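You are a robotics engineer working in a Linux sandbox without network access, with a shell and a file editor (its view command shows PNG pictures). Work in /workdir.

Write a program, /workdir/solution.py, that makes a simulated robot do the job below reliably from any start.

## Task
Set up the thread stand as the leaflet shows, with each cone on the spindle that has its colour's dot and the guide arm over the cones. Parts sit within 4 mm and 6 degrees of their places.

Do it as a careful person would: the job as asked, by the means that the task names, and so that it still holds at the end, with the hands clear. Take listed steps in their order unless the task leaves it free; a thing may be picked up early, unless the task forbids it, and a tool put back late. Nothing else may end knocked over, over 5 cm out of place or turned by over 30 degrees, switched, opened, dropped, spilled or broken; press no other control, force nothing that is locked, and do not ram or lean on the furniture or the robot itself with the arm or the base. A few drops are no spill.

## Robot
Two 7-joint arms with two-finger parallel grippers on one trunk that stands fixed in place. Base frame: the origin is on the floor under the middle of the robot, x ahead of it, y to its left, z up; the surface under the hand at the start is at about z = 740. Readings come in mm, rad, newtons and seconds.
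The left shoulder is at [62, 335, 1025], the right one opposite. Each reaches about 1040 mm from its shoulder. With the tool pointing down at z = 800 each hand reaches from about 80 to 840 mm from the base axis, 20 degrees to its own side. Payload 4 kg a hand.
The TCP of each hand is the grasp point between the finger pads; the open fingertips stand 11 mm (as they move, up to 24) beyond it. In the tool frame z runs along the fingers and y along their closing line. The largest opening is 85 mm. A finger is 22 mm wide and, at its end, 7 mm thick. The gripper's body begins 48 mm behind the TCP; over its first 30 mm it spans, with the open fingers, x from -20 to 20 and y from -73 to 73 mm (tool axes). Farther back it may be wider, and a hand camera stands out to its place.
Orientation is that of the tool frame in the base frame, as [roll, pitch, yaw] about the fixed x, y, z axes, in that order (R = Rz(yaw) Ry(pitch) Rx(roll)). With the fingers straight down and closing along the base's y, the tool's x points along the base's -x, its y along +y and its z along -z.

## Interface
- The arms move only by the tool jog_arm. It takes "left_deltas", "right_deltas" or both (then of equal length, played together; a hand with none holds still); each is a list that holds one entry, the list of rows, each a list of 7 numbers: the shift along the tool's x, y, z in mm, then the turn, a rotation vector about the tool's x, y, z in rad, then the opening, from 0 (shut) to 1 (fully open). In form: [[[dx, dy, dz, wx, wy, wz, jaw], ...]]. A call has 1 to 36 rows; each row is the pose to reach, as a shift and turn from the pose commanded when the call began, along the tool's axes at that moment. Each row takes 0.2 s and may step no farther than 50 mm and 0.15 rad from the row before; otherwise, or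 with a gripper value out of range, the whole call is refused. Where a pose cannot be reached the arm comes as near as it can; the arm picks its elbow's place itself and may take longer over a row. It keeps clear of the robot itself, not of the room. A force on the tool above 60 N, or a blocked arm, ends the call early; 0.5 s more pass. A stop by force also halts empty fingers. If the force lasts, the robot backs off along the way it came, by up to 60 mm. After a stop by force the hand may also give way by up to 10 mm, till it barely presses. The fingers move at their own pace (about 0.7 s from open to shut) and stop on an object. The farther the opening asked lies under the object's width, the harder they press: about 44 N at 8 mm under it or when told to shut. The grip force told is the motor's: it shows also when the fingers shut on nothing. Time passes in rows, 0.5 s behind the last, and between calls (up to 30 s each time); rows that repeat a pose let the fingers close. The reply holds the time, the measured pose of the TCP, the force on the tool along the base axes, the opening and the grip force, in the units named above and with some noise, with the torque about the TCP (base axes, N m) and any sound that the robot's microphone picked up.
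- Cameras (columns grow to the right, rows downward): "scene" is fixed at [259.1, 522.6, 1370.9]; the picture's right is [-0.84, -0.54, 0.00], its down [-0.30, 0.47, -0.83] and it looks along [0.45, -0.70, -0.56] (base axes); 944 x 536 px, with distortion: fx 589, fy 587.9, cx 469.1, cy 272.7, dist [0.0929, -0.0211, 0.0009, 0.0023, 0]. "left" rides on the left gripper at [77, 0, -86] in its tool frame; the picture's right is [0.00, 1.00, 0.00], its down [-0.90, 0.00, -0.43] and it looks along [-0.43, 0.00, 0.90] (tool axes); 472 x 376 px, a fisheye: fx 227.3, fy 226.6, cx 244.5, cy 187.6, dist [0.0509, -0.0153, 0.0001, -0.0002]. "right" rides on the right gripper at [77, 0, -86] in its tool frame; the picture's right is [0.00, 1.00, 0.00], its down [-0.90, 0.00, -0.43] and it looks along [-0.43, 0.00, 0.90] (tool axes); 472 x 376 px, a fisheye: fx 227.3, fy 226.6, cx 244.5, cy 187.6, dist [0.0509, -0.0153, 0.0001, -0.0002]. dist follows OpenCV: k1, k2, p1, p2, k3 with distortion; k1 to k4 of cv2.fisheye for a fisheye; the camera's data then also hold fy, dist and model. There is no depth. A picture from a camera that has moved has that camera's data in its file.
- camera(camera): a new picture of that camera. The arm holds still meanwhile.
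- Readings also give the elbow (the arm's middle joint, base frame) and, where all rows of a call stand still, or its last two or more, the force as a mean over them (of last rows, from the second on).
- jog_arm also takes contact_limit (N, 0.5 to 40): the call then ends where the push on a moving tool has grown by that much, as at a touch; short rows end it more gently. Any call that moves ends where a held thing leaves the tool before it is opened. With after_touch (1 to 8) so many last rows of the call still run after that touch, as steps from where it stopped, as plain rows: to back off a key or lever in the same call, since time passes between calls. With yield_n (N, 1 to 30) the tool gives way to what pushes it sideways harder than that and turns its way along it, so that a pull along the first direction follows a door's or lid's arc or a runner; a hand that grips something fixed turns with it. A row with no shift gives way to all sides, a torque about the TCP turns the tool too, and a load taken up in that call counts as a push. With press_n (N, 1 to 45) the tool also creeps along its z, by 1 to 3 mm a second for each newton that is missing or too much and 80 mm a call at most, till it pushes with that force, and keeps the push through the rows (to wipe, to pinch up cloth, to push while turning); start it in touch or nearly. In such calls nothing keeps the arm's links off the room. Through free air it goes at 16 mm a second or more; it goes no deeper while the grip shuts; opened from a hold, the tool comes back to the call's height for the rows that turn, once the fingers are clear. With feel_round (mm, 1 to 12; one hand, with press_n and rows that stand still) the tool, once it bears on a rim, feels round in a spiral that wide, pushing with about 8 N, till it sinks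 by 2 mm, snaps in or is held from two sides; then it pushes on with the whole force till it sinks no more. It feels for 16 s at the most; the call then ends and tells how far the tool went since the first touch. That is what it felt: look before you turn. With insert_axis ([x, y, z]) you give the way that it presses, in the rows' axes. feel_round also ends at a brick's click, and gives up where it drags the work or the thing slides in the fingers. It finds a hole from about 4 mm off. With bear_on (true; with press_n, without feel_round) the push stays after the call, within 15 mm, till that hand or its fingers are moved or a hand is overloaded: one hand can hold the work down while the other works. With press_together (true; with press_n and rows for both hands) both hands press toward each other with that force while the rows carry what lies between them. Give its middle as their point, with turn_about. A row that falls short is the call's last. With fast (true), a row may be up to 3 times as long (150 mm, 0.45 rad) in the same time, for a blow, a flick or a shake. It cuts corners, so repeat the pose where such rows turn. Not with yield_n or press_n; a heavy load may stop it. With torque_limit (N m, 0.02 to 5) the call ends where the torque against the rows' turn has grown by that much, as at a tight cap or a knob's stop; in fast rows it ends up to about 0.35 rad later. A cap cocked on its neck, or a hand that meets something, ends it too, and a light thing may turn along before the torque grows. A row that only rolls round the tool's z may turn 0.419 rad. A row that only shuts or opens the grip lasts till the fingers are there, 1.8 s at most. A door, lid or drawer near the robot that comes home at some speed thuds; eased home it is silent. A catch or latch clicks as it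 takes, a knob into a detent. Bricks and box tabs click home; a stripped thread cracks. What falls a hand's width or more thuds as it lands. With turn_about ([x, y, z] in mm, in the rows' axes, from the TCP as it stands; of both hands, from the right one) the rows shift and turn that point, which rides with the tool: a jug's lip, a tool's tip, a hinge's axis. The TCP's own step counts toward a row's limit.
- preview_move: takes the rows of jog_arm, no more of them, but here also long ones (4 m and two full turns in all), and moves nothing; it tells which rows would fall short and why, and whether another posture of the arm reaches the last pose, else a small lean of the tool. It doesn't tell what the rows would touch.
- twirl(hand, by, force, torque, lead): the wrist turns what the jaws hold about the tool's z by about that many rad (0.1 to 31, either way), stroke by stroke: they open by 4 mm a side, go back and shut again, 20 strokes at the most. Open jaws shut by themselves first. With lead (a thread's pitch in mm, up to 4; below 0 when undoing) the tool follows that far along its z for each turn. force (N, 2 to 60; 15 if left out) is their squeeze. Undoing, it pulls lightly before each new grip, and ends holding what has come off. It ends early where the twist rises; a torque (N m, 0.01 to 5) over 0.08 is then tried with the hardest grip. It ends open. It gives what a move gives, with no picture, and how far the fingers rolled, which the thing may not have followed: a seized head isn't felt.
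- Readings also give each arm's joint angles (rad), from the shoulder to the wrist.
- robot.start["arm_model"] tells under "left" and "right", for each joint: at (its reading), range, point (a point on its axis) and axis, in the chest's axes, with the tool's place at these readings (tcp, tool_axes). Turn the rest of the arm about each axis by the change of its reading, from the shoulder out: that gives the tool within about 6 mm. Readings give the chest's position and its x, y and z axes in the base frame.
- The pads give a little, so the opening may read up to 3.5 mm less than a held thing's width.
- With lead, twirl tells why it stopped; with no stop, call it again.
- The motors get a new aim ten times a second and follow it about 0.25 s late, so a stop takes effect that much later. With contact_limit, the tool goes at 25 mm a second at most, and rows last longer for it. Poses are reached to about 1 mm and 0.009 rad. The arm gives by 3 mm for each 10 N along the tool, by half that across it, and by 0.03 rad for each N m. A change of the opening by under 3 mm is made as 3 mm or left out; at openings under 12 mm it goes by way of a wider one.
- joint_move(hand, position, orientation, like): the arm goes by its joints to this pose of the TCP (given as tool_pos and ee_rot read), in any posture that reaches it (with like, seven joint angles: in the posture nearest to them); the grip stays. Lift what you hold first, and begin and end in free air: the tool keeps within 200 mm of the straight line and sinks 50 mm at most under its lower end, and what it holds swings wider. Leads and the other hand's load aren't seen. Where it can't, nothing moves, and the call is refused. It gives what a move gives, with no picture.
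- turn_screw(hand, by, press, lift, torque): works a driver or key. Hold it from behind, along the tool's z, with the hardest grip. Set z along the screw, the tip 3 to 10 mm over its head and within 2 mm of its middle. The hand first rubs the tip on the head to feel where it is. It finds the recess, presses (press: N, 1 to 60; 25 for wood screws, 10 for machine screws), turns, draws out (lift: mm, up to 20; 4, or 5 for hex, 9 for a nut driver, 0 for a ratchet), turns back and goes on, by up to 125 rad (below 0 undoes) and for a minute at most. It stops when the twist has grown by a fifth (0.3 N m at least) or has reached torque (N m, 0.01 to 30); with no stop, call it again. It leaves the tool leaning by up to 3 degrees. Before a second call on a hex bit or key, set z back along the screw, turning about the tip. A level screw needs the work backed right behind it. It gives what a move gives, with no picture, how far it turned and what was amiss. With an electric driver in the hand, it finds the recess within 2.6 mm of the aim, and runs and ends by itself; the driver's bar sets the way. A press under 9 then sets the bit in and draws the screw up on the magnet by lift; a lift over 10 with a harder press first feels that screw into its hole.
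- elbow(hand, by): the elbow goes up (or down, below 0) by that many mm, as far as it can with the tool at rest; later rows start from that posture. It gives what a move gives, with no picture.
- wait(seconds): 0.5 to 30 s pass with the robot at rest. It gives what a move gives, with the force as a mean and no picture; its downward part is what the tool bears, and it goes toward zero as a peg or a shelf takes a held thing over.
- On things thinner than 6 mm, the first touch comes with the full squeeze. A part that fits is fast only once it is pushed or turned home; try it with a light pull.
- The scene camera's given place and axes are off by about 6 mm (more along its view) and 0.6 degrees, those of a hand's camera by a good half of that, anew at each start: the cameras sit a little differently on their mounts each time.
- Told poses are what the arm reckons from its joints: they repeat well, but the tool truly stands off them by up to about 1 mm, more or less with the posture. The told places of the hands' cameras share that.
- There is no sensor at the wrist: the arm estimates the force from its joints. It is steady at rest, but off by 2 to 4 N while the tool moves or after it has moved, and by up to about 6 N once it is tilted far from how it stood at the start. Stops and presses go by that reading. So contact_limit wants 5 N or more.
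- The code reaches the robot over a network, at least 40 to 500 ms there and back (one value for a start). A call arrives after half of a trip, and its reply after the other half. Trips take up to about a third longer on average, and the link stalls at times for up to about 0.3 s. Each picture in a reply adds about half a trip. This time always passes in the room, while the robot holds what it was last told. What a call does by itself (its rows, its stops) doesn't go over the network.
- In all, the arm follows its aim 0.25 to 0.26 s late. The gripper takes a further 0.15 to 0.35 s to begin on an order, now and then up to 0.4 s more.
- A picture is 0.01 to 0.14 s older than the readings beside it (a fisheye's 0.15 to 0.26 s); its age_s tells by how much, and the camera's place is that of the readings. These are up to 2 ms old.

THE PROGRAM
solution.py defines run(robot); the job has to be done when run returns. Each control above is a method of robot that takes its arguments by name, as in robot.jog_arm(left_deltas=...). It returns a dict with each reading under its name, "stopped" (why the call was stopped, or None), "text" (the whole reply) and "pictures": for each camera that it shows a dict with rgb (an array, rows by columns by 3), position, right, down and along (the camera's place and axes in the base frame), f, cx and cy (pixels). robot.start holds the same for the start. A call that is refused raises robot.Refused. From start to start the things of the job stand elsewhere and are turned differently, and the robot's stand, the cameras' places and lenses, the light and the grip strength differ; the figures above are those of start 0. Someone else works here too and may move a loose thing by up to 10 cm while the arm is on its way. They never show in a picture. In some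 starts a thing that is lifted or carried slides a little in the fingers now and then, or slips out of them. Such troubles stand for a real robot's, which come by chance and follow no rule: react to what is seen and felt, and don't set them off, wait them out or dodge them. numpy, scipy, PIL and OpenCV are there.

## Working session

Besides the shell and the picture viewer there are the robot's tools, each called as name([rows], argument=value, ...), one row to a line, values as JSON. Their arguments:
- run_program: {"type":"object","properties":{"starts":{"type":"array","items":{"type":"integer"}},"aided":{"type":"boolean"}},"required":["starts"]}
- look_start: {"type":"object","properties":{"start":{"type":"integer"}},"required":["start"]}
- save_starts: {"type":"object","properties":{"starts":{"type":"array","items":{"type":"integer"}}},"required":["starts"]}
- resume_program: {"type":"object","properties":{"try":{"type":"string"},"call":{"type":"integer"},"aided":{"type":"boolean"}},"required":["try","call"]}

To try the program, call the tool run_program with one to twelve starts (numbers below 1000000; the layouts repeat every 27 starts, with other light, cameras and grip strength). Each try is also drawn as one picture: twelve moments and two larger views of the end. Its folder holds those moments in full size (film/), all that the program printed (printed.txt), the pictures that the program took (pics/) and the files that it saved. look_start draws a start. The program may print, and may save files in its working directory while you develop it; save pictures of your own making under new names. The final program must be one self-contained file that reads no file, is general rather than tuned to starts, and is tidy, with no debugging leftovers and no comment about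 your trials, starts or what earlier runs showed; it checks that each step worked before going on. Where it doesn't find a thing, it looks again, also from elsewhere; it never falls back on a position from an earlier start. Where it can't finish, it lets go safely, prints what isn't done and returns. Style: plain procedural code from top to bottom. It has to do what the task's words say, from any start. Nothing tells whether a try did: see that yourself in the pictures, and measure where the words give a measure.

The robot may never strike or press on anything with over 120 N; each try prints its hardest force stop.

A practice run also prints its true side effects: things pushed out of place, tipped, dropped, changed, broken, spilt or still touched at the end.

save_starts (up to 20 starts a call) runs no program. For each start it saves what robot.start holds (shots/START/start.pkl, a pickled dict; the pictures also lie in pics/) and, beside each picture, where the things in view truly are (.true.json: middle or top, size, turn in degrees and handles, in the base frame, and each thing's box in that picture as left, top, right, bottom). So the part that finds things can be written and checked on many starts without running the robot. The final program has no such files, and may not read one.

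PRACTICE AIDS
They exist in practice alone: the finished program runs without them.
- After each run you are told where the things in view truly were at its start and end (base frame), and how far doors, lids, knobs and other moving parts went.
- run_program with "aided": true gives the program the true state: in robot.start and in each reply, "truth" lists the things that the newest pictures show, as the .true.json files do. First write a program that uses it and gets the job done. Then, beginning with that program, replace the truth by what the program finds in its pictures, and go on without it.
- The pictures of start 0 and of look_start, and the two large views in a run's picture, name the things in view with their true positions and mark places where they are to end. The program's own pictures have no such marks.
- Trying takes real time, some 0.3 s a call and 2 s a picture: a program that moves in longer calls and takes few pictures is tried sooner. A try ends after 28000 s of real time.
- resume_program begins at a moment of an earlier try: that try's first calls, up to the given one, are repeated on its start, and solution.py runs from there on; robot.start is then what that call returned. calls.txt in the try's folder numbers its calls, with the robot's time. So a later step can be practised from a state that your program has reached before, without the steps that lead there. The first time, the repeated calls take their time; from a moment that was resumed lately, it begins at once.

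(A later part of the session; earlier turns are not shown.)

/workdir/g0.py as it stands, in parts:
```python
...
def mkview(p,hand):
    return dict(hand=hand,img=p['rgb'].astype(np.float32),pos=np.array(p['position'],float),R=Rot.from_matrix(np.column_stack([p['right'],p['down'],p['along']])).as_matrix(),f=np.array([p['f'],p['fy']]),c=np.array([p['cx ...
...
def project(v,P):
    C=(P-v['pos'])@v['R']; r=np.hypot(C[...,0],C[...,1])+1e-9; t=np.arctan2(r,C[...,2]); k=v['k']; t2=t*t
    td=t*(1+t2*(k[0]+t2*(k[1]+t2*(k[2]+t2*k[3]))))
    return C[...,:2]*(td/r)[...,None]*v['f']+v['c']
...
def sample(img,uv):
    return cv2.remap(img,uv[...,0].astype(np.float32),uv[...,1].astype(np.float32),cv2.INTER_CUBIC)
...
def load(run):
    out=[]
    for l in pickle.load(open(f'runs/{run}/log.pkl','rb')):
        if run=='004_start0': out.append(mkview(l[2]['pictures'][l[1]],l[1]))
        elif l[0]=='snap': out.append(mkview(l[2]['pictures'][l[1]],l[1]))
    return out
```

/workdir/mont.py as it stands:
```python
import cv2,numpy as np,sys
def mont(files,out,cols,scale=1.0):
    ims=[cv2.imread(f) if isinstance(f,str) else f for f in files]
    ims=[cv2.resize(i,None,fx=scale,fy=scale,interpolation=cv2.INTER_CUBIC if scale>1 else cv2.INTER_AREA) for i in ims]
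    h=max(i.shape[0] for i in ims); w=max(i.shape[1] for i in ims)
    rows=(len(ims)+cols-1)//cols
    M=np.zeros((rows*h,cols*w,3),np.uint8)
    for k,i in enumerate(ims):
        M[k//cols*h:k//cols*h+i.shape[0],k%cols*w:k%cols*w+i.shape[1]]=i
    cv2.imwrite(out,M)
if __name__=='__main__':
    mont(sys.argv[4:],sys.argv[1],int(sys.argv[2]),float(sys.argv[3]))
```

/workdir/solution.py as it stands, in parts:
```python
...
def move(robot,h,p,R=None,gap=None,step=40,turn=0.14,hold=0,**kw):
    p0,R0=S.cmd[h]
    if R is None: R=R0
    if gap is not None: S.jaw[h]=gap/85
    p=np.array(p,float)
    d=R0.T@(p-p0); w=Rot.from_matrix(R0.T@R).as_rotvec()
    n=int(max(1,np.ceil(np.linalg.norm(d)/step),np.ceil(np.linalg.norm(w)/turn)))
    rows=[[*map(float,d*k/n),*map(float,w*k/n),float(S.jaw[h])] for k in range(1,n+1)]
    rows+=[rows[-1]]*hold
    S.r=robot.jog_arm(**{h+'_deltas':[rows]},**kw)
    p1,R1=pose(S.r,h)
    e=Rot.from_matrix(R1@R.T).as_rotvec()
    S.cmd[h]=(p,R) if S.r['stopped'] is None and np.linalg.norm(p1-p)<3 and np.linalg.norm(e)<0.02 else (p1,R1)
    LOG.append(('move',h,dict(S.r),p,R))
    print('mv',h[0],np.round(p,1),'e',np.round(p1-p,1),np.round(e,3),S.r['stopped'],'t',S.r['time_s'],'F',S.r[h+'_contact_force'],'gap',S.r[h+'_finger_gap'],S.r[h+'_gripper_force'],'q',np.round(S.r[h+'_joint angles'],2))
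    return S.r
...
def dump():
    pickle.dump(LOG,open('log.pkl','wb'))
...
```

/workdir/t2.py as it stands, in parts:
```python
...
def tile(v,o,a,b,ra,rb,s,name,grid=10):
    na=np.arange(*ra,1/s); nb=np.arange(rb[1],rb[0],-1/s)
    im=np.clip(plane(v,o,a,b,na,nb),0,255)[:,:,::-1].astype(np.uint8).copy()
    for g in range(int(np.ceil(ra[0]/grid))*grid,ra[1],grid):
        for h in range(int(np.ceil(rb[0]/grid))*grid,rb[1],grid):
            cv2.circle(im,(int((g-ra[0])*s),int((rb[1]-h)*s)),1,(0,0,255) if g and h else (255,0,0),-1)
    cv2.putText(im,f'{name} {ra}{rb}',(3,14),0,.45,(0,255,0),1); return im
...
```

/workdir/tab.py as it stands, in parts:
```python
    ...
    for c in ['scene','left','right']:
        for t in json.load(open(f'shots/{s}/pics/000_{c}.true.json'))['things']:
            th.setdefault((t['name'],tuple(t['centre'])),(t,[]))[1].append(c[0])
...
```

View /workdir/v/a.png

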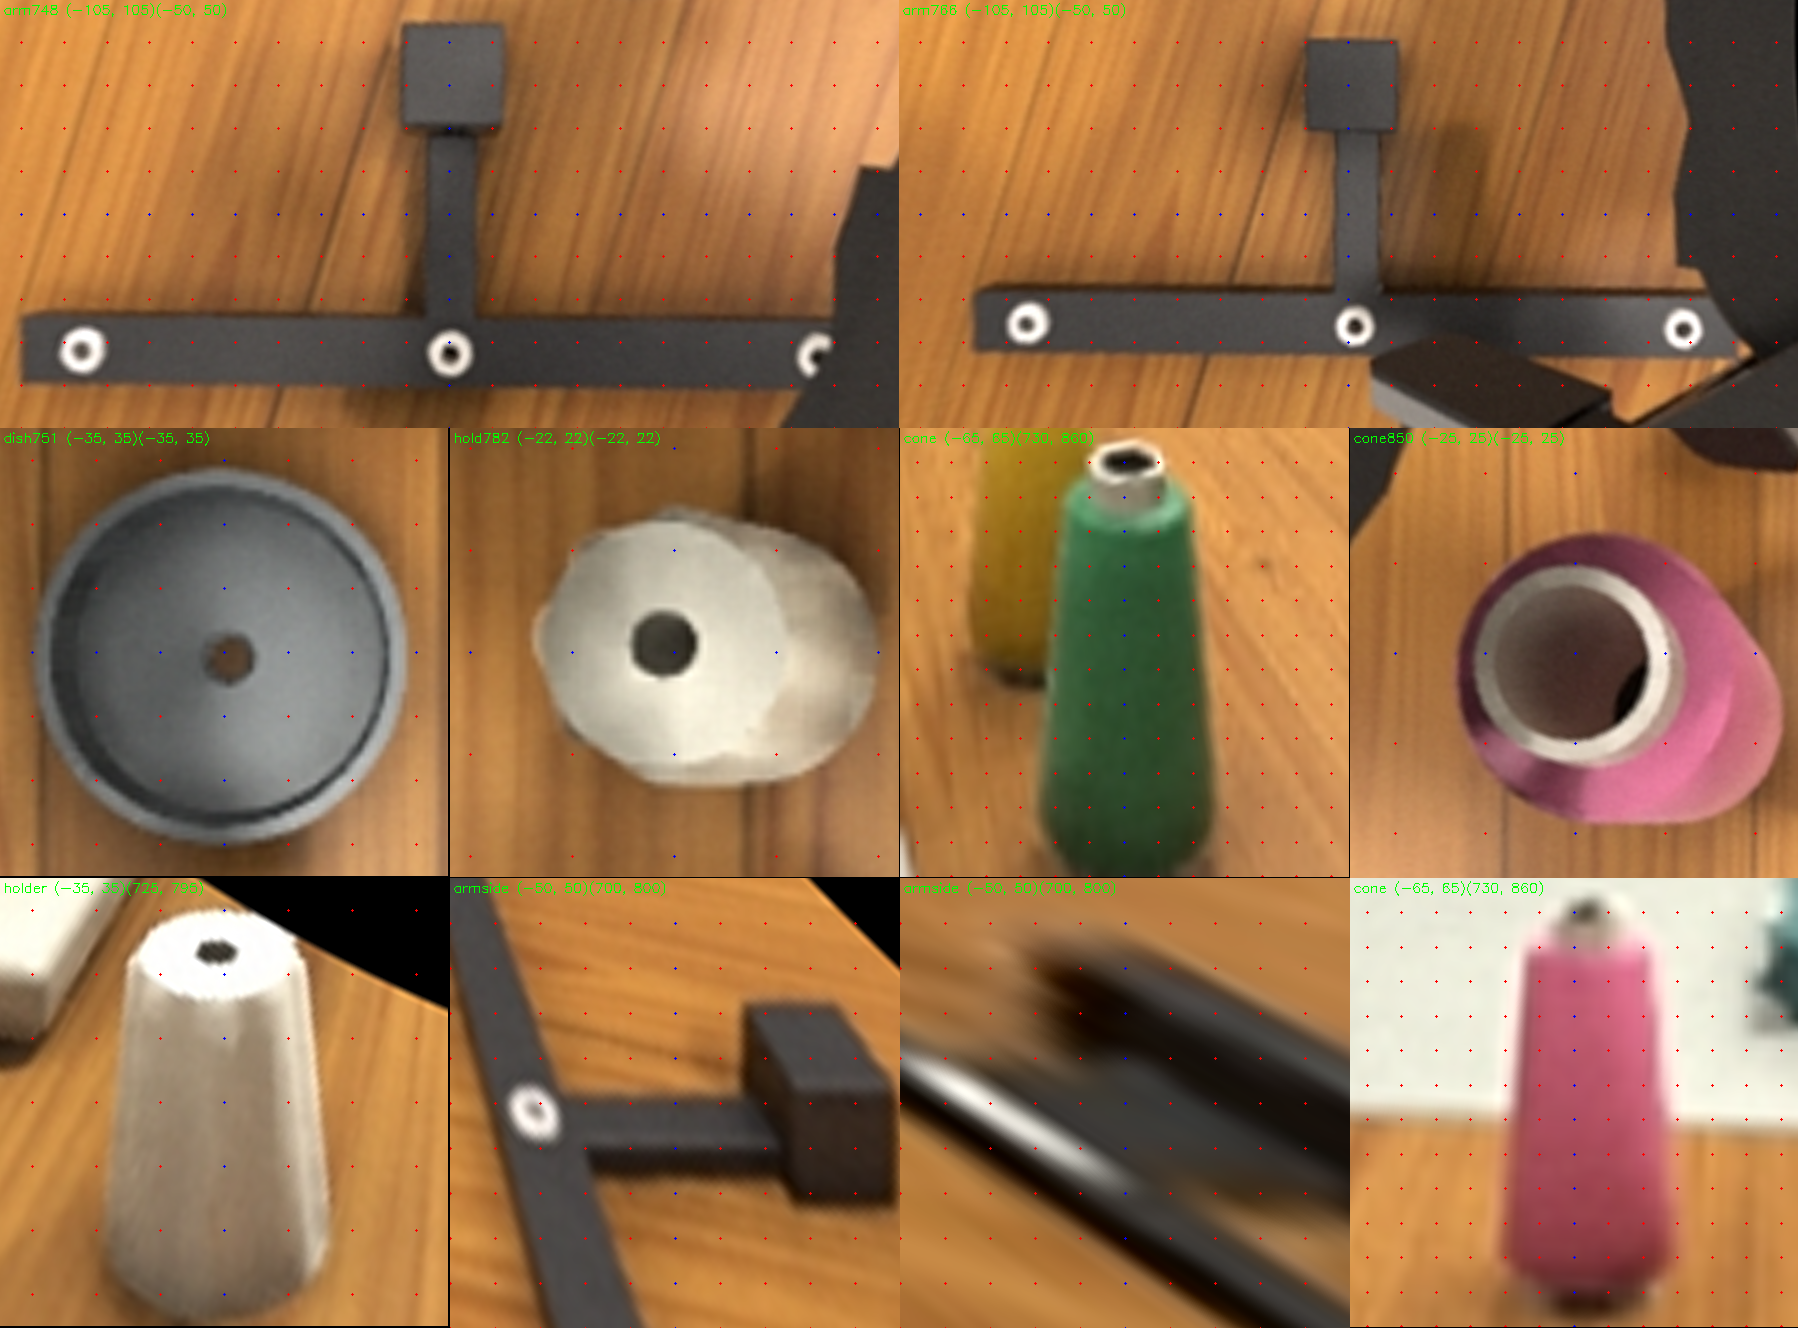

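```bash
cd /workdir; cat > t4.py <<'E'
from t2 import *
import pickle
L=[l for l in pickle.load(open('runs/005_start0/log.pkl','rb')) if l[0]=='snap']
def tp(i): r=L[i][4]; return np.array(r['right_tool_pos']),Rot.from_euler('xyz',r['right_ee_rot']).as_matrix()
ims=[]
for i,ax in [(28,0),(30,1),(32,1)]:
    p,R=tp(i); ims.append(tile(B[i],p,R[:,ax],-R[:,2],(-110,110),(-30,130),2.8,str(i)))
for i,ax in [(29,0),(31,1)]:
    p,R=tp(i); P=L[i][2]['pictures']['scene']
    na=np.arange(-110,110,1/2.8); nb=np.arange(330,-30,-1/2.8); a_,b_=np.meshgrid(na,nb); W=p+a_[...,None]*R[:,ax]-b_[...,None]*R[:,2]
    Rc=np.array([P['right'],P['down'],P['along']]); C=(W.reshape(-1,3)-P['position'])@Rc.T
    uv=cv2.projectPoints(C,np.zeros(3),np.zeros(3),np.array([[P['f'],0,P['cx']],[0,P['fy'],P['cy']],[0,0,1]]),P['dist'])[0].reshape(*a_.shape,2)
    im=sample(P['rgb'],uv)[:,:,::-1].copy()
    for g in range(-100,101,20):
        for h in range(-20,330,20): cv2.circle(im,(int((g+110)*2.8),int((330-h)*2.8)),1,(0,0,255) if g and h%100 else (255,0,0),-1)
    ims.append(im)
a=np.vstack(ims[:3]); h=a.shape[0]; pad=lambda i:np.vstack([i,np.zeros((h-i.shape[0],i.shape[1],3),np.uint8)])
cv2.imwrite('v/a.png',cv2.resize(np.hstack([a,pad(ims[3])]),None,fx=.85,fy=.85))
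E
python3 t4.py
cat > t5.py <<'E'
from g0 import *
import json
D={}
for s in range(40):
    st=pickle.load(open(f'shots/{s}/start.pkl','rb'))
    for h in ('left','right'):
        v=mkview(st['pictures'][h],h); img=v['img']
        hsv=cv2.cvtColor(st['pictures'][h]['rgb'],cv2.COLOR_RGB2HSV)
        m=(hsv[...,0]>6)&(hsv[...,0]<21)&(hsv[...,1]>100)&(hsv[...,2]>60)
        wood=np.median(img[m],0); D.setdefault('woodmed',[]).append(np.r_[wood,wood])
        for px in img[m][::997]: D.setdefault('wood',[]).append(np.r_[px,wood])
        for t in json.load(open(f'shots/{s}/pics/000_{h}.true.json'))['things']:
            c=np.array(t['centre']); n=t['name']; pts=[]
            if n=='overlock cone': pts=[c+[a,b,z] for a,b in [(0,0),(8,0),(-8,0),(0,8),(0,-8)] for z in (-25,-5)]
            if n=='cone dish': pts=[c+[a,b,0] for a,b in [(14,0),(-14,0),(0,14),(0,-14)]]
            if n=='cone holder': pts=[c+[0,0,z] for z in(-8,0,5)]
            if n=='stand base':
                Rz=Rot.from_euler('z',t['yaw'],degrees=True).as_matrix(); pts=[c+Rz@[a,b,-26] for a in(-110,-40,40,110) for b in(-30,30)]
            for P in pts:
                uv=project(v,P)
                if not(30<uv[0]<440 and 5<uv[1]<205): continue
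                px=img[int(round(uv[1])),int(round(uv[0]))]; k=n
                if n=='overlock cone':
                    H=hsv[int(round(uv[1])),int(round(uv[0])),0]; k='pink' if H>140 or H<5 else 'green' if H>45 else 'yellow'
                D.setdefault(k,[]).append(np.r_[px,wood])
np.set_printoptions(precision=2,suppress=True,linewidth=170)
pc=[1,5,25,50,75,95,99]
W=np.array(D['woodmed']);print('woodmed G',np.percentile(W[:,1],pc),'R/G',np.percentile(np.log(W[:,0]/W[:,1]),pc),'B/G',np.percentile(np.log(W[:,2]/W[:,1]),pc))
for k,a in D.items():
    a=np.array(a)+3; l=np.log(a)
    rg=l[:,0]-l[:,1]-(l[:,3]-l[:,4]); bg=l[:,2]-l[:,1]-(l[:,5]-l[:,4])
    print(k,len(a),'\n  rg',np.percentile(rg,pc),'bg',np.percentile(bg,pc),'g',np.percentile(l[:,1]-l[:,4],pc),'\n  RG',np.percentile(l[:,0]-l[:,1],pc),'BG',np.percentile(l[:,2]-l[:,1],pc))
E
python3 t5.py
```

```text
woodmed G [ 78.69  90.95 100.   111.5  119.5  134.   137.21] R/G [0.36 0.37 0.4  0.42 0.45 0.48 0.5 ] B/G [-0.82 -0.81 -0.76 -0.71 -0.69 -0.67 -0.65]
woodmed 80 
  rg [0. 0. 0. 0. 0. 0. 0.] bg [0. 0. 0. 0. 0. 0. 0.] g [0. 0. 0. 0. 0. 0. 0.] 
  RG [0.35 0.36 0.39 0.41 0.44 0.46 0.49] BG [-0.78 -0.77 -0.73 -0.69 -0.67 -0.65 -0.63]
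wood 7577 
  rg [-0.2  -0.1  -0.04 -0.01  0.02  0.06  0.1 ] bg [-0.2  -0.11 -0.05  0.01  0.12  0.27  0.39] g [-0.7  -0.4  -0.14  0.    0.12  0.25  0.33] 
  RG [0.23 0.3  0.37 0.41 0.44 0.49 0.55] BG [-0.92 -0.83 -0.75 -0.68 -0.58 -0.42 -0.3 ]
stand base 224 
  rg [-0.44 -0.4  -0.38 -0.37 -0.36 -0.35 -0.33] bg [0.54 0.55 0.57 0.58 0.6  0.64 0.66] g [0.29 0.47 0.59 0.65 0.69 0.76 0.79] 
  RG [-0.02 -0.01  0.02  0.04  0.06  0.1   0.12] BG [-0.19 -0.16 -0.12 -0.1  -0.08 -0.05 -0.03]
cone dish 507 
  rg [-0.45 -0.44 -0.42 -0.41 -0.4  -0.38 -0.35] bg [0.63 0.64 0.66 0.68 0.7  0.72 0.73] g [-0.38 -0.24 -0.05  0.02  0.12  0.34  0.39] 
  RG [-0.08 -0.04 -0.02  0.    0.03  0.06  0.09] BG [-0.09 -0.07 -0.04 -0.01  0.01  0.04  0.05]
cone holder 295 
  rg [-0.45 -0.4  -0.38 -0.36 -0.34 -0.29 -0.25] bg [0.48 0.51 0.57 0.59 0.62 0.65 0.68] g [-0.08  0.11  0.48  0.6   0.69  0.82  0.87] 
  RG [-0.04  0.    0.03  0.05  0.08  0.14  0.19] BG [-0.26 -0.19 -0.14 -0.1  -0.08 -0.03  0.  ]
yellow 520 
  rg [-0.54 -0.34 -0.21 -0.13 -0.08 -0.04  0.  ] bg [-1.25 -0.98 -0.79 -0.6  -0.07  0.58  0.63] g [-2.04 -1.69 -0.18 -0.07  0.13  0.4   0.52] 
  RG [-0.09  0.06  0.2   0.27  0.33  0.41  0.46] BG [-1.99 -1.68 -1.48 -1.3  -0.75 -0.12 -0.06]
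green 469 
  rg [-1.07 -1.02 -0.95 -0.89 -0.83 -0.74 -0.66] bg [0.03 0.09 0.16 0.2  0.24 0.32 0.41] g [-0.66 -0.59 -0.45 -0.33 -0.12  0.07  0.15] 
  RG [-0.68 -0.61 -0.53 -0.48 -0.41 -0.32 -0.27] BG [-0.68 -0.63 -0.54 -0.5  -0.47 -0.4  -0.29]
pink 373 
  rg [-0.15  0.07  0.27  0.33  0.37  0.41  0.44] bg [0.66 0.77 0.84 0.87 0.9  0.94 0.97] g [-0.74 -0.68 -0.56 -0.47 -0.3   0.02  0.2 ] 
  RG [0.25 0.47 0.69 0.74 0.78 0.84 0.9 ] BG [-0.02  0.06  0.13  0.17  0.2   0.25  0.27]
```

View /workdir/v/a.png

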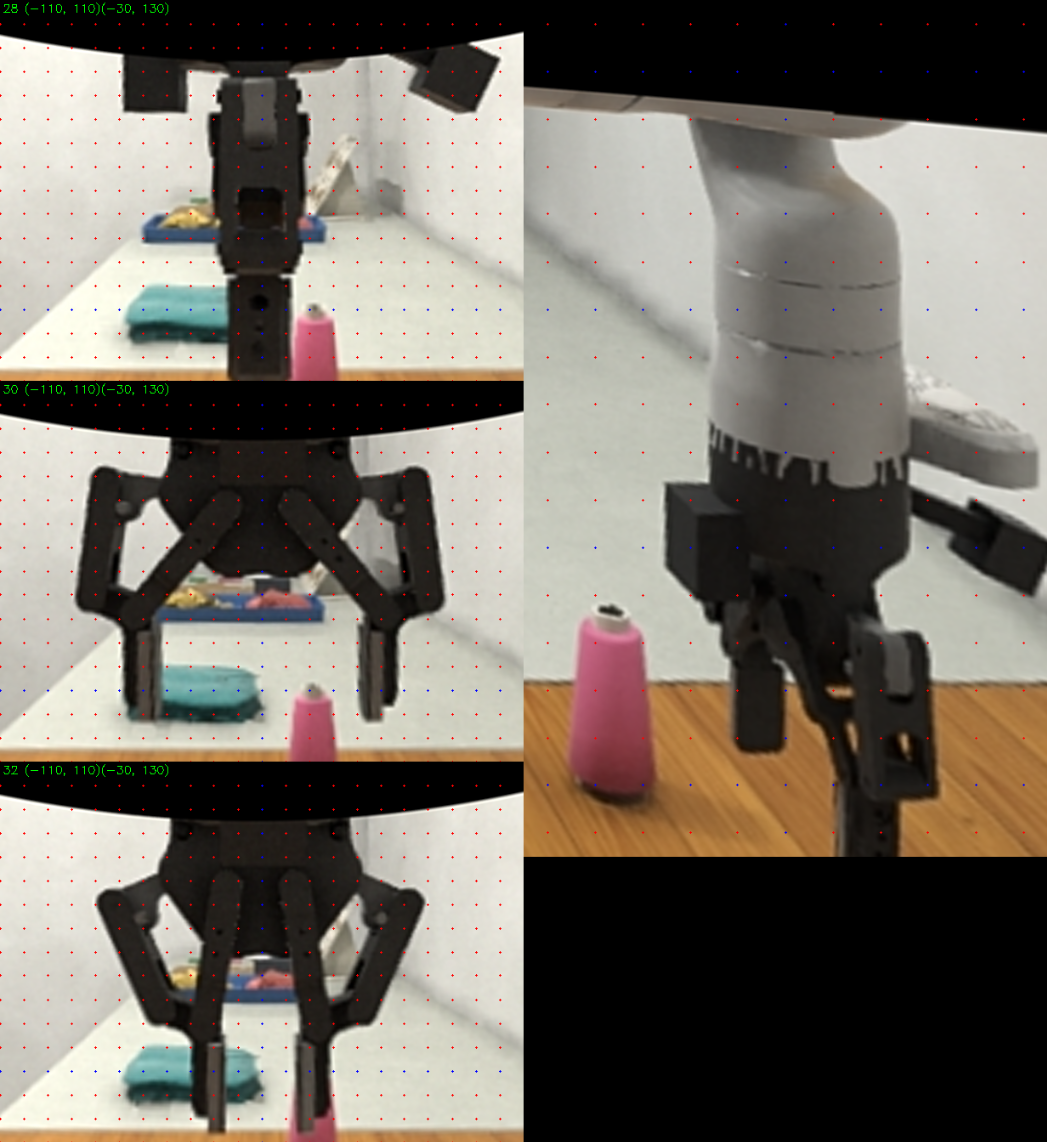

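```bash
cd /workdir
cat > p1_shapes.py <<'E'
"""Sets up the thread stand: dishes, cone holders, cones, the mast, then the guide arm.

Lengths are in mm and angles in degrees. A thing is a dict with its kind, its origin p and its
axes R in the robot's base frame.
"""
import cv2
import numpy as np
from scipy.spatial import ConvexHull
from scipy.spatial.transform import Rotation

# ---------------------------------------------------------------- shapes

TABLE = 740.0
UP = np.array([0.0, 0.0, 1.0])
HANDS = ("left", "right")
COLOURS = ("pink", "green", "yellow")

# The stand in its own frame: x along the row of spindles, y toward the socket, z from the table.
PLATE_TOP = 18.0
SPINDLE_X = (-85.33, 0.0, 85.33)
SPINDLE_Y = -14.0
SPINDLE_TOP = 88.0
DOT_Y = -53.0
SOCKET_Y = 48.5
SOCKET_TOP = 48.0
MAST_HALF = 100.0
BAR_Y = -62.5


def spin(axis, degrees):
    return Rotation.from_euler(axis, degrees, degrees=True).as_matrix()


def turned(vector):
    return Rotation.from_rotvec(vector, degrees=True).as_matrix()


def turn_of(matrix):
    return Rotation.from_matrix(matrix).as_rotvec(degrees=True)


def angle_between(a, b):
    return float(np.degrees(np.arccos(np.clip(a @ b, -1.0, 1.0))))


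def box(xs, ys, zs):
    return np.array([[x, y, z] for x in xs for y in ys for z in zs], float)


def lathe(profile, x=0.0, y=0.0, sides=32):
    """The corners of a round body from its (radius, height) pairs."""
    angles = np.linspace(0, 2 * np.pi, sides, endpoint=False)
    return np.array([[x + r * np.cos(a), y + r * np.sin(a), z] for r, z in profile for a in angles])


def planes_of(corners):
    return np.unique(ConvexHull(corners).equations.round(4), axis=0)


def hull_edges(corners, step, shade=0):
    """Points along the edges of a convex body, one row each.

    A row holds the point, the edge's direction, the outward direction, the normals of the two
    faces that meet there, and whether the picture gets lighter (1) or darker (-1) outward.
    """
    hull = ConvexHull(corners)
    rows = []
    for face, neighbours in enumerate(hull.neighbors):
        for other in neighbours[neighbours > face]:
            first, second = hull.equations[face, :3], hull.equations[other, :3]
            if first @ second > 0.9999:
                continue
            a, b = corners[np.intersect1d(hull.simplices[face], hull.simplices[other])]
            length = np.linalg.norm(b - a)
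            count = int(np.ceil(length / step))
            for share in (np.arange(count) + 0.5) / count:
                rows.append(np.r_[a + share * (b - a), (b - a) / length, first + second, first, second, shade])
    return np.array(rows)


def ring_mark(x, y, z, radius, shade, facing=1.0, count=28):
    """A circle on a face that is square to z, in the rows of hull_edges."""
    rows = []
    for a in np.linspace(0, 2 * np.pi, count, endpoint=False):
        c, s = np.cos(a), np.sin(a)
        rows.append([x + radius * c, y + radius * s, z, -s, c, 0, c, s, 0, 0, 0, facing, 0, 0, 0, shade])
    return np.array(rows)


def square_mark(x, y, z, half, shade, facing=1.0):
    """A square on a face that is square to z, in the rows of hull_edges."""
    rows = []
    for c, s in ((1, 0), (0, 1), (-1, 0), (0, -1)):
        for t in np.linspace(-0.75, 0.75, 7) * half:
            rows.append([x + half * c - t * s, y + half * s + t * c, z, -s, c, 0, c, s, 0, 0, 0, facing, 0, 0, 0, shade])
    return np.array(rows)


def make_shape(bodies, marks=(), outlined=None, step=2.5):
    """A shape of convex bodies; the first few (outlined) are those that stand out from the table."""
    edges = [hull_edges(body, step) for body in bodies[:outlined]]
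    return {
        "bodies": bodies,
        "planes": [planes_of(body) for body in bodies],
        "outline": np.vstack(edges),
        "marks": np.vstack([np.zeros((0, 16)), *marks]),
        "skin": np.unique(np.vstack([hull_edges(body, 14.0)[:, :3] for body in bodies] + bodies).round(), axis=0),
        "radius": max(np.linalg.norm(body, axis=1).max() for body in bodies),
    }


def stand_shape():
    rim = [(3.0, 7.0), (2.1, 4.9), (0.0, 4.0), (3.0, 15.0), (2.1, 17.1), (0.0, PLATE_TOP)]
    plate = np.vstack([lathe(rim, x, y, 8) for x in (-125, 125) for y in (-63, 63)])
    socket = box((-12.2, 12.2), (SOCKET_Y - 12.2, SOCKET_Y + 12.2), (PLATE_TOP, SOCKET_TOP))
    pins = [lathe([(3, PLATE_TOP), (3, SPINDLE_TOP - 6), (1, SPINDLE_TOP)], x, SPINDLE_Y, 12) for x in SPINDLE_X]
    marks = [ring_mark(x, DOT_Y, PLATE_TOP, 6.6, 1, count=40) for x in SPINDLE_X]
    marks += [square_mark(0, SOCKET_Y, SOCKET_TOP, 12.2, 0), square_mark(0, SOCKET_Y, SOCKET_TOP, 7.0, 1)]
    marks += [hull_edges(pin, 4.0, 1) for pin in pins]
    shape = make_shape([plate, socket] + pins, marks, outlined=1, step=4.0)
    shape["outline"] = shape["outline"][shape["outline"][:, 2] > 12]
    return shape


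SHAPES = {
    "stand": stand_shape(),
    "dish": make_shape(
        [lathe([(29, 0), (29, 11)], sides=64)],
        [ring_mark(0, 0, 11, 26.6, 1, count=48)],
    ),
    "holder": make_shape([lathe([(16.9, 0), (12.2, 42)])], [ring_mark(0, 0, 42, 3.4, 1, count=40)]),
    "cone": make_shape(
        [lathe([(21, 5), (26.5, 10), (19, 95), (12, 101)]), lathe([(19, 0), (11, 110)], sides=16)],
        [ring_mark(0, 0, 110, 8.7, 1), ring_mark(0, 0, 110, 11.0, -1)],
        outlined=1,
    ),
    "mast": make_shape([box((-6, 6), (-6, 6), (-MAST_HALF, MAST_HALF))], step=2.0),
    "guide": make_shape(
        [
            box((-100, 100), (BAR_Y - 7.5, BAR_Y + 7.5), (0, 8)),
            box((-5.5, 5.5), (BAR_Y, 0), (0, 8)),
            box((-10.5, 10.5), (-10.5, 10.5), (0, 26)),
        ],
        [ring_mark(x, BAR_Y, 8.3, 5.2, -1) for x in SPINDLE_X],
    ),
}


def finger_tip(gap):
    """How far the fingertips stand beyond the TCP at an opening."""
    return float(np.interp(gap, [0, 12, 30, 45, 58, 72, 85], [24.3, 24.2, 23.3, 21.6, 19.2, 15.7, 11.2]))


def finger_bodies(gap):
    """The fingers, their links and the palm in the tool frame."""
    tip, half = finger_tip(gap), gap / 2
    bodies = [np.vstack([box((-19, 19), (-20, 20), (-48,)), box((-21, 21), (-42, 42), (-75, -95))])]
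    for side in (-1, 1):
        pad = np.vstack([box((-11, 11), (half, half + 7.5), (tip,)), box((-11, 11), (half, half + 13), (tip - 6, tip - 40))])
        outer = np.vstack([box((-14, 14), (half + 1, half + 33), (tip - 44, tip - 55)), box((-14, 14), (56, 72), (-93,))])
        inner = np.vstack([box((-19.5, 19.5), (half + 1, half + 14), (tip - 39, tip - 48)), box((-19.5, 19.5), (6, 20), (-84,))])
        bodies += [body * [1, side, 1] for body in (pad, outer, inner)]
    return bodies


WRIST_BODIES = [
    lathe([(30, -80), (41, -95), (47, -150), (52, -350)], sides=12),
    box((-59, -30), (-18, 18), (-82, -132)),
    box((64, 101), (-15, 15), (-81, -118)),
    box((35, 75), (-8, 8), (-100, -135)),
    box((35, 98), (-48, 48), (-135, -180)),
]
HAND_SHAPES = {}


def hand_shape(gap):
    key = int(round(gap))
    if key not in HAND_SHAPES:
        HAND_SHAPES[key] = make_shape(finger_bodies(key) + WRIST_BODIES, outlined=1, step=50.0)
    return HAND_SHAPES[key]


def make_thing(kind, p, R, tone="plain"):
    return {"kind": kind, "shape": SHAPES[kind], "p": np.array(p, float), "R": np.array(R, float), "tone": tone}


def to_world(thing, local):
    return thing["p"] + np.asarray(local, float) @ thing["R"].T


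def to_local(thing, points):
    return (points - thing["p"]) @ thing["R"]


def distance_to(thing, points, horizon=60.0):
    """The least distance of some points from a thing; it errs on the short side."""
    local = to_local(thing, points)
    least = horizon
    for body, planes in zip(thing["shape"]["bodies"], thing["shape"]["planes"]):
        near = local[((local > body.min(0) - least) & (local < body.max(0) + least)).all(1)]
        if len(near):
            least = min(least, (near @ planes[:, :3].T + planes[:, 3]).max(1).min())
    return least


def hidden_by(thing, eye, points, margin):
    """Which points a thing, grown by a margin, hides from the eye."""
    start, ways = to_local(thing, eye), (points - eye) @ thing["R"]
    hidden = np.zeros(len(points), bool)
    for planes in thing["shape"]["planes"]:
        room = margin - planes[:, :3] @ start - planes[:, 3]
        rate = ways @ planes[:, :3].T + 1e-9
        share = room / rate
        enter = np.where(rate < 0, share, 0.0).max(1)
        leave = np.where(rate > 0, share, 1.0).min(1)
        hidden |= np.maximum(enter, 0.0) < np.minimum(leave, 1.0)
    return hidden


E
cat > p2_vision.py <<'E'
# ---------------------------------------------------------------- pictures

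# How each hand camera sits off its told place: a shift and a turn in the camera's axes.
MOUNTS = {hand: np.zeros(6) for hand in HANDS}
MOUNT_SLACK = np.array([4.0, 4.0, 5.0, 0.4, 0.4, 0.4])
VIEW_SLACK = np.array([0.5, 0.5, 0.5, 0.06, 0.06, 0.06])
ON_TABLE = np.array([15.0, 15.0, 0.2, 0.02, 0.02, 10.0])
FIXED = np.full(6, 1e-3)


def ramp(values, low, high):
    return np.clip((values - low) / (high - low), 0, 1).astype(np.float32)


def tone_maps(image):
    """For each pixel, how much it looks like wood, like each thread colour, or colourless."""
    logs = np.log(cv2.GaussianBlur(image, (0, 0), 0.6) + 10)
    red, blue = logs[..., 0] - logs[..., 1], logs[..., 2] - logs[..., 1]
    wood = (red > 0.25) & (red < 0.55) & (blue < -0.45) & (blue > -0.9)
    level = 115.0
    if wood.sum() > 3000:
        red = red - np.clip(np.median(red[wood]) - 0.39, -0.07, 0.07)
        blue = blue - np.clip(np.median(blue[wood]) + 0.63, -0.07, 0.07)
        level = float(np.median(image[..., 1][wood]))
    green = ramp(-red, 0.12, 0.22)
    pink = ramp(red, 0.12, 0.24) * ramp(blue, -0.2, -0.05)
    yellow = ramp(-blue - 2 * red, 0.25, 0.45) * (1 - green)
    rest = (1 - green) * (1 - pink) * (1 - yellow)
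    wood = ramp(red - blue, 0.42, 0.66) * rest
    return {"pink": pink, "green": green, "yellow": yellow, "wood": wood, "plain": rest - wood, "light": image[..., 1] / level}


def aim_view(view, own=0.0):
    """Sets a view's place from its told place, its camera's mount and its own small error."""
    off = MOUNTS[view["hand"]] + own
    position, axes = view["told"]
    view["p"], view["R"] = position + axes @ off[:3], axes @ turned(off[3:])


def make_view(picture, hand, tool, others=()):
    """A hand camera's picture with its lens, its colour maps and the mask of its free pixels."""
    axes = Rotation.from_matrix(np.column_stack([picture["right"], picture["down"], picture["along"]])).as_matrix()
    image = picture["rgb"].astype(np.float32)
    view = {
        "hand": hand,
        "image": image,
        "told": (np.array(picture["position"], float), axes),
        "focal": np.array([picture["f"], picture["fy"]]),
        "centre": np.array([picture["cx"], picture["cy"]]),
        "lens": np.array(picture["dist"], float),
        "maps": tone_maps(image),
        "others": list(others),
    }
    aim_view(view)
    free = (cv2.blur(image.max(2), (5, 5)) > 7).astype(np.uint8)
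    free = cv2.erode(free, np.ones((7, 7), np.uint8), borderValue=0)
    fingers = np.zeros_like(free)
    for body in finger_bodies(tool["gap"]):
        points = np.vstack([body, (body[:, None] + body[None]).reshape(-1, 3) / 2])
        pixels = project(view, to_world(tool, points))
        cv2.fillConvexPoly(fingers, cv2.convexHull(pixels.round().astype(np.int32)), 1)
    spread = 5 if MOUNTS[hand].any() else 21
    view["free"] = (free > cv2.dilate(fingers, np.ones((spread, spread), np.uint8))).astype(np.float32)
    return view


def project(view, points):
    local = (points - view["p"]) @ view["R"]
    across = np.hypot(local[..., 0], local[..., 1]) + 1e-9
    angle = np.arctan2(across, local[..., 2])
    k, square = view["lens"], np.minimum(angle, 1.4) ** 2
    bent = angle * (1 + square * (k[0] + square * (k[1] + square * (k[2] + square * k[3]))))
    return local[..., :2] * (bent / across)[..., None] * view["focal"] + view["centre"]


def pick(image, pixels, method=cv2.INTER_LINEAR):
    """An image's values at an array of pixels, 0 outside it."""
    if pixels.size == 0:
        return np.zeros(pixels.shape[:-1] + image.shape[2:], np.float32)
    grid = pixels.astype(np.float32).reshape(len(pixels), -1, 2)
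    return cv2.remap(image, grid, None, method).reshape(pixels.shape[:-1] + image.shape[2:])


def in_sight(view, points, blockers, margin=2.0):
    seen = pick(view["free"], project(view, points)) > 0.9
    for blocker in list(blockers) + view["others"]:
        if seen.any():
            seen[seen] = ~hidden_by(blocker, view["p"], points[seen], margin)
    return seen


def edges_in_view(view, thing, which, blockers):
    """The points of a thing's outline or marks that a view shows, with their outward normals in it."""
    rows = thing["shape"][which]
    toward = to_local(thing, view["p"]) - rows[:, :3]
    rows = rows[((toward * rows[:, 9:12]).sum(1) > 0) != ((toward * rows[:, 12:15]).sum(1) > 0)]
    points = to_world(thing, rows[:, :3])
    outward = rows[:, 6:9] @ thing["R"].T
    seen = in_sight(view, points, [b for b in blockers if b is not thing and b is not thing.get("was")])
    if which == "outline":
        behind = points + 0.6 * outward
        seen &= ~hidden_by(thing, view["p"], view["p"] + 2 * (behind - view["p"]), -0.1)
    else:
        seen &= ~hidden_by(thing, view["p"], points, -0.5)
    rows, points, outward = rows[seen], points[seen], outward[seen]
    pixels = project(view, points)
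    along = project(view, points + 0.5 * rows[:, 3:6] @ thing["R"].T) - pixels
    normals = along[:, ::-1] * [1, -1] / (np.linalg.norm(along, axis=1, keepdims=True) + 1e-9)
    normals *= np.sign((normals * (project(view, points + 0.5 * outward) - pixels)).sum(1))[:, None]
    return rows, pixels, normals


def match_edges(view, thing, which, blockers, reach):
    """Seeks each edge point along its normal. Returns the points, where they show, normals and weights."""
    rows, pixels, normals = edges_in_view(view, thing, which, blockers)
    steps = np.arange(-reach - 2, reach + 2.01, 0.5)
    line = pixels[:, None] + steps[:, None] * normals[:, None]
    aside = 0.7 * (normals[:, ::-1] * [1, -1])[:, None]
    colours = sum(pick(view["image"], line + side * aside, cv2.INTER_CUBIC) for side in (-1, 0, 1)) / 3
    change = colours[:, 2:] - colours[:, :-2]
    slope = np.linalg.norm(change, axis=2)
    inner = slope[:, 3:-3]
    strength = inner / (colours[:, 4:-4].mean(2) + 40)
    strength *= (inner >= slope[:, 2:-4]) & (inner >= slope[:, 4:-2]) & (pick(view["free"], line[:, 4:-4]) > 0.9)
    if which == "outline":
        tone = pick(view["maps"][thing["tone"]], line)
        strength *= (0.15 + tone[:, :-8]) * (1.15 - tone[:, 8:] * (0.9 if thing.get("on_wood", True) else 0.3))
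    else:
        darkest = colours.min(2)
        strength *= (darkest[:, 5:-3] - darkest[:, 3:-5]) * rows[:, 15:] >= 0
    ranked = np.sqrt(strength) * np.exp(-0.5 * (steps[4:-4] / reach) ** 2)
    best, every = ranked.argmax(1), np.arange(len(rows))
    before, peak, after = (slope[every, best + k] for k in (2, 3, 4))
    offsets = steps[best + 4] + 0.25 * (after - before) / np.maximum(2 * peak - before - after, 1e-3)
    weights = ramp(strength[every, best], 0.03, 0.15)
    return rows[:, :3], pixels + np.clip(offsets, -reach, reach)[:, None] * normals, normals, weights


def refine(things, views, blockers=(), reaches=(5, 3, 2, 1.5), calibrate=False):
    """Fits the poses of things, and the small errors of the views, to the edges in the pictures.

    A thing's slack tells how far it may shift and turn, along the axes and about the origin of its
    pivot. Afterwards its fit tells what share of its visible edge points the pictures bear out.
    """
    starts = [(t["p"].copy(), t["R"].copy(), t.get("pivot") or {"p": t["p"].copy(), "R": np.eye(3)}) for t in things]
    slack = [t.get("slack", ON_TABLE) for t in things] + [v.get("slack", VIEW_SLACK) for v in views]
    slack = np.concatenate(slack + [MOUNT_SLACK if calibrate else FIXED] * 2)
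    state = np.zeros(len(slack))
    blocks = state.reshape(-1, 6)
    blockers = [b for b in blockers if not any(b is t or b is t.get("was") for t in things)] + list(things)

    def settle():
        for thing, (p, R, pivot), block in zip(things, starts, blocks):
            turn = turned(pivot["R"] @ block[3:])
            thing["p"], thing["R"] = pivot["p"] + pivot["R"] @ block[:3] + turn @ (p - pivot["p"]), turn @ R
        for view, block in zip(views, blocks[len(things):]):
            aim_view(view, block + blocks[HANDS.index(view["hand"]) - 2])

    settle()
    for reach in reaches:
        matches = []
        for i, thing in enumerate(things):
            for j, view in enumerate(views):
                found = [match_edges(view, thing, which, blockers, reach) for which in ("outline", "marks")]
                matches.append((i, j, *(np.concatenate(column) for column in zip(*found))))
        for _ in range(4):
            matrix, vector = np.diag(slack ** -2.0), -state / slack ** 2
            tally = np.zeros((len(things), 2))
            for i, j, local, targets, normals, weights in matches:
                view, pivot = views[j], starts[i][2]
                points = to_world(things[i], local)
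                pixels = project(view, points)
                errors = ((targets - pixels) * normals).sum(1)
                pull = np.stack([((project(view, points + 0.1 * e) - pixels) * normals).sum(1) * 10 for e in np.eye(3)], 1)
                of_thing = np.hstack([pull @ pivot["R"], np.radians(np.cross(points - pivot["p"], pull)) @ pivot["R"]])
                of_view = -np.hstack([pull @ view["R"], np.radians(np.cross(points - view["p"], pull)) @ view["R"]])
                rates = np.hstack([of_thing, of_view, of_view])
                firsts = (6 * i, 6 * (len(things) + j), len(state) - 12 + 6 * HANDS.index(view["hand"]))
                index = np.concatenate([np.arange(first, first + 6) for first in firsts])
                trust = weights / (1 + (errors / (0.3 * reach)) ** 2)
                matrix[np.ix_(index, index)] += rates.T @ (rates * trust[:, None])
                vector[index] += rates.T @ (errors * trust)
                tally[i] += ((np.abs(errors) < 0.9) & (weights > 0.2)).sum(), len(errors)
            state += np.linalg.solve(matrix, vector)
            settle()
    doubt = np.sqrt(np.diag(np.linalg.inv(matrix))).reshape(-1, 6)
    for thing, (good, count), spread in zip(things, tally, doubt):
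        thing.update(fit=good / max(count, 1), support=int(good), doubt=spread)
    if calibrate:
        for hand, block in zip(HANDS, blocks[-2:]):
            MOUNTS[hand] = MOUNTS[hand] + block


# ---------------------------------------------------------------- finding things on the table

CELL = 2.5
MAP_X = np.arange(230.0, 1100.0, CELL)
MAP_Y = np.arange(-780.0, 680.0, CELL)

# How each kind can rest: its tilt, the height of its origin, of its middle, and the yaws to try.
RESTS = {
    "stand": [(np.eye(3), 0.0, PLATE_TOP, range(0, 180, 4))],
    "dish": [(np.eye(3), 0.0, 7.0, [0])],
    "holder": [(np.eye(3), 0.0, 21.0, [0])],
    "cone": [(np.eye(3), 0.0, 50.0, [0])],
    "mast": [(spin("y", 90), 6.0, 8.0, range(0, 180, 3))],
    "guide": [(np.eye(3), 0.0, 7.0, range(0, 360, 4))],
}


def top_map(views, tone, height, xs=MAP_X, ys=MAP_Y):
    """The mean of a colour map over the views on a level plane, and which cells any view shows."""
    points = np.stack([*np.meshgrid(xs, ys, indexing="ij"), np.full((len(xs), len(ys)), TABLE + height)], -1)
    total, weights, most = (np.zeros(points.shape[:2], np.float32) for _ in range(3))
    for view in views:
        pixels, way = project(view, points), points - view["p"]
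        steep = -way[..., 2] / np.linalg.norm(way, axis=2)
        weight = pick(view["free"], pixels) * (steep > 0.4) * (steep ** 3).astype(np.float32)
        values = pick(view["maps"][tone], pixels)
        total += weight * values
        weights += weight
        most = np.maximum(most, values * (weight > 0.02))
    return total / (weights + 1e-4), weights > 0.02, most


def footprint(shape, R, size):
    """The cells that a shape covers from above, with its origin in the middle."""
    cover = np.zeros((2 * size + 1, 2 * size + 1), np.uint8)
    for body in shape["bodies"]:
        corners = ((body @ R.T)[:, 1::-1] / CELL + size) * 16
        cv2.fillConvexPoly(cover, cv2.convexHull(corners.round().astype(np.int32)), 1, shift=4)
    return cover


def likely_places(kind, tone, views, rest, count, near=None, radius=0.0):
    """Poses at which the kind's footprint matches the colour map best."""
    tilt, height, middle, yaws = rest
    shape, xs, ys = SHAPES[kind], MAP_X, MAP_Y
    if near is not None:
        xs, ys = (axis[np.abs(axis - c) < radius + shape["radius"] + 20] for axis, c in zip((xs, ys), near))
    if min(len(xs), len(ys)) < 4:
        return []
    values, seen, _ = top_map(views, tone, middle, xs, ys)
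    values = np.where(seen, values, 0.4).astype(np.float32)
    size = int(shape["radius"] / CELL) + 8
    best, best_yaw = np.full(values.shape, -1.0), np.zeros(values.shape)
    for yaw in yaws:
        cover = footprint(shape, spin("z", yaw) @ tilt, size)
        core = cv2.erode(cover, np.ones((2, 2), np.uint8))
        rim = cv2.dilate(cover, np.ones((11, 11), np.uint8)) - cv2.dilate(cover, np.ones((3, 3), np.uint8))
        score = cv2.filter2D(values, -1, (core / core.sum() - rim / rim.sum()).astype(np.float32))
        best_yaw[score > best] = yaw
        best = np.maximum(best, score)
    if near is not None:
        best[np.hypot(xs[:, None] - near[0], ys[None] - near[1]) > radius] = -1
    places = []
    while len(places) < count and best.max() > 0.25:
        i, j = np.unravel_index(best.argmax(), best.shape)
        places.append(make_thing(kind, [xs[i], ys[j], TABLE + height], spin("z", best_yaw[i, j]) @ tilt, tone))
        best[np.hypot(xs[:, None] - xs[i], ys[None] - ys[j]) < 30] = -1
    return places


def outline_score(thing, views, blockers=()):
    """The share of a thing's visible outline that has its colour inside and wood outside."""
    scores = []
    for view in views:
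        _, pixels, normals = edges_in_view(view, thing, "outline", blockers)
        inside = pick(view["maps"][thing["tone"]], pixels - 1.5 * normals)
        outside = pick(view["maps"]["wood"], pixels + 2.0 * normals)
        scores.append(inside * outside)
    scores = np.concatenate(scores)
    return float(scores.sum() / (len(scores) + 8))


def tone_at(views, tone, points, blockers=()):
    """The median of a colour map at some points over the views that show them; nan if none does."""
    values = [pick(v["maps"][tone], project(v, points[in_sight(v, points, blockers)])) for v in views]
    values = np.concatenate(values)
    return float(np.median(values)) if len(values) else np.nan


def dot_tones(stand, views, blockers=()):
    """For each spindle, how much its dot shows of each thread colour."""
    spots = [to_world(stand, lathe([(2.5, PLATE_TOP)], x, DOT_Y, 6)) for x in SPINDLE_X]
    return np.nan_to_num([[tone_at(views, colour, spot, blockers) for colour in COLOURS] for spot in spots])


# The brightness of each colourless kind against the wood's, and points at which to take it.
BRIGHTNESS = {
    "dish": (0.45, 1.9, lathe([(15, 6)], sides=8)),
    "holder": (1.0, 9.0, lathe([(7, 38), (6, 21)], sides=6)),
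    "mast": (0.65, 9.0, box((0,), (0,), range(-80, 81, 20))),
    "guide": (0.0, 0.85, box((-60, -40, -20, 20, 40, 60), (BAR_Y,), (6,))),
}


def find(kind, tone, views, blockers=(), count=1, near=None, radius=0.0):
    """The best matches for a kind of thing resting on the table, the best first."""
    found = []
    for rest in RESTS[kind]:
        for thing in likely_places(kind, tone, views, rest, count + 3, near, radius):
            if kind == "stand":
                other = dict(thing, R=thing["R"] @ spin("z", 180))
                thing = max((thing, other), key=lambda t: dot_tones(t, views).sum())
            refine([thing], views, blockers, reaches=(8, 5, 3, 2))
            thing["score"] = outline_score(thing, views, blockers)
            if kind in BRIGHTNESS:
                low, high, points = BRIGHTNESS[kind]
                if not low < tone_at(views, "light", to_world(thing, points), blockers) < high:
                    continue
            if thing["score"] > 0.4:
                found.append(thing)
    chosen = []
    for thing in sorted(found, key=lambda t: -t["score"] - t["fit"]):
        skin = to_world(thing, thing["shape"]["skin"])
        if all(distance_to(other, skin) > -2 and np.linalg.norm(other["p"] - thing["p"]) > 20 for other in chosen):
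            chosen.append(thing)
    return chosen[:count]


E
cat > dev.py <<'E'
import pickle,json,time
for _f in ('p1_shapes.py','p2_vision.py'): exec(compile(open('/workdir/'+_f).read(),_f,'exec'))
np.set_printoptions(precision=2,suppress=True,linewidth=170)
def toolof(r,h): return dict(p=np.array(r[h+'_tool_pos'],float),R=Rotation.from_euler('xyz',r[h+'_ee_rot']).as_matrix(),gap=r[h+'_finger_gap'])
def loadviews(run):
    return [make_view(l[2]['pictures'][l[1]],l[1],toolof(l[4],l[1])) if l[1]!='scene' else None for l in pickle.load(open(f'runs/{run}/log.pkl','rb')) if l[0]=='snap']
def overlay(v,things,blockers=(),s=2,mask=True):
    im=np.clip(v['image'],0,255)[:,:,::-1].astype(np.uint8)
    im=cv2.resize(im,None,fx=s,fy=s,interpolation=cv2.INTER_CUBIC)
    if mask:
        cs,_=cv2.findContours(cv2.resize(v['free'],None,fx=s,fy=s).round().astype(np.uint8),cv2.RETR_LIST,cv2.CHAIN_APPROX_NONE); cv2.drawContours(im,cs,-1,(255,255,0),1)
    for t in things:
        for w,c in (('outline',(255,0,0)),('marks',(0,0,255))):
            for p in edges_in_view(v,t,w,list(things)+list(blockers))[1]:
                x,y=((p+.5)*s-.5).round().astype(int); cv2.circle(im,(int(x),int(y)),0 if s<3 else 1,c,-1)
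    return im
def truth(s):
    th={}
    for c in ['scene','left','right']:
        for t in json.load(open(f'shots/{s}/pics/000_{c}.true.json'))['things']: th[(t['name'],tuple(t['centre']))]=t
    return list(th.values())
from mont import mont
E
cat > t6.py <<'E'
from dev import *
V=loadviews('005_start0'); idx=list(range(14))+[23,25,28,33,34,35,36]
vs=[V[i] for i in idx]
t=time.time(); st=find('stand','plain',[V[0],V[4],V[33]])[0]; print(time.time()-t,st['p'],turn_of(st['R']),st['score'],st['fit'])
st['slack']=np.array([15,15,.5,.02,.02,10.])
t=time.time(); refine([st],vs,reaches=(8,6,4,3,2,1.5),calibrate=True); print(time.time()-t,st['p'],turn_of(st['R']),st['fit'],MOUNTS)
for v in vs: 
    p=v['p'].copy();R=v['R'].copy(); w=dict(v); aim_view(w); print((p-w['p']),turn_of(R@w['R'].T),end=' | ')
V=loadviews('005_start0')
pickle.dump((MOUNTS,st['p'],st['R']),open('m0.pkl','wb'))
refine([st],[V[i] for i in idx],reaches=(3,2,1.5))
mont([overlay(V[i],[st]) for i in (1,10,13,33)],'v/a.png',2)
E
python3 t6.py
```

```text
0.6313977241516113 [ 677.2  -178.15  740.35] [  0.01  -0.   -88.68] 0.9023915529251099 0.8739837398373984
0.5472877025604248 [ 676.11 -178.6   739.82] [  0.    -0.   -88.51] 0.9262988320579943 {'left': array([ 4.08,  3.41, -6.47, -0.21,  0.07,  0.18]), 'right': array([ 2.92,  1.54,  6.29, -0.18,  0.11, -0.37])}
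[ 0.1   0.07 -0.02] [ 0.   -0.02  0.  ] | [ 0.28 -0.12  0.11] [-0.02 -0.03 -0.  ] | [-0.01  0.26 -0.49] [ 0.04  0.01 -0.01] | [-0.1  -0.17 -0.09] [-0.01  0.01  0.  ] | [ 0.34 -0.83  0.45] [-0.02 -0.01 -0.03] | [-0.08  0.45 -0.32] [0.04 0.   0.05] | [-0.37  0.19  0.06] [0.   0.01 0.01] | [ 0.41 -0.03  0.45] [ 0.04 -0.04  0.06] | [-0.16  0.98  0.08] [-0.    0.01 -0.05] | [ 0.36  0.05 -0.11] [ 0.   -0.01  0.  ] | [ 0.   -0.47 -0.2 ] [-0.03  0.01 -0.04] | [ 0.16 -0.33  0.01] [-0.02 -0.01  0.01] | [-0.16  0.27 -0.35] [0.02 0.01 0.  ] | [ 0.03 -0.    0.4 ] [ 0.02 -0.03 -0.03] | [-0.25 -0.04  0.17] [-0.02  0.02 -0.02] | [-0.12 -0.2   0.46] [-0.04  0.   -0.01] | [-0.21 -0.16  0.07] [-0.01  0.01 -0.02] | [-0.32 -0.17 -0.36] [0.02 0.02 0.  ] | [-0.1   0.04 -0.51] [0.03 0.05 0.01] | [0.72 0.01 0.94] [-0.04 -0.05 -0.  ] | [-0.51  0.18 -0.2 ] [ 0.02  0.03 -0.  ] | 
```

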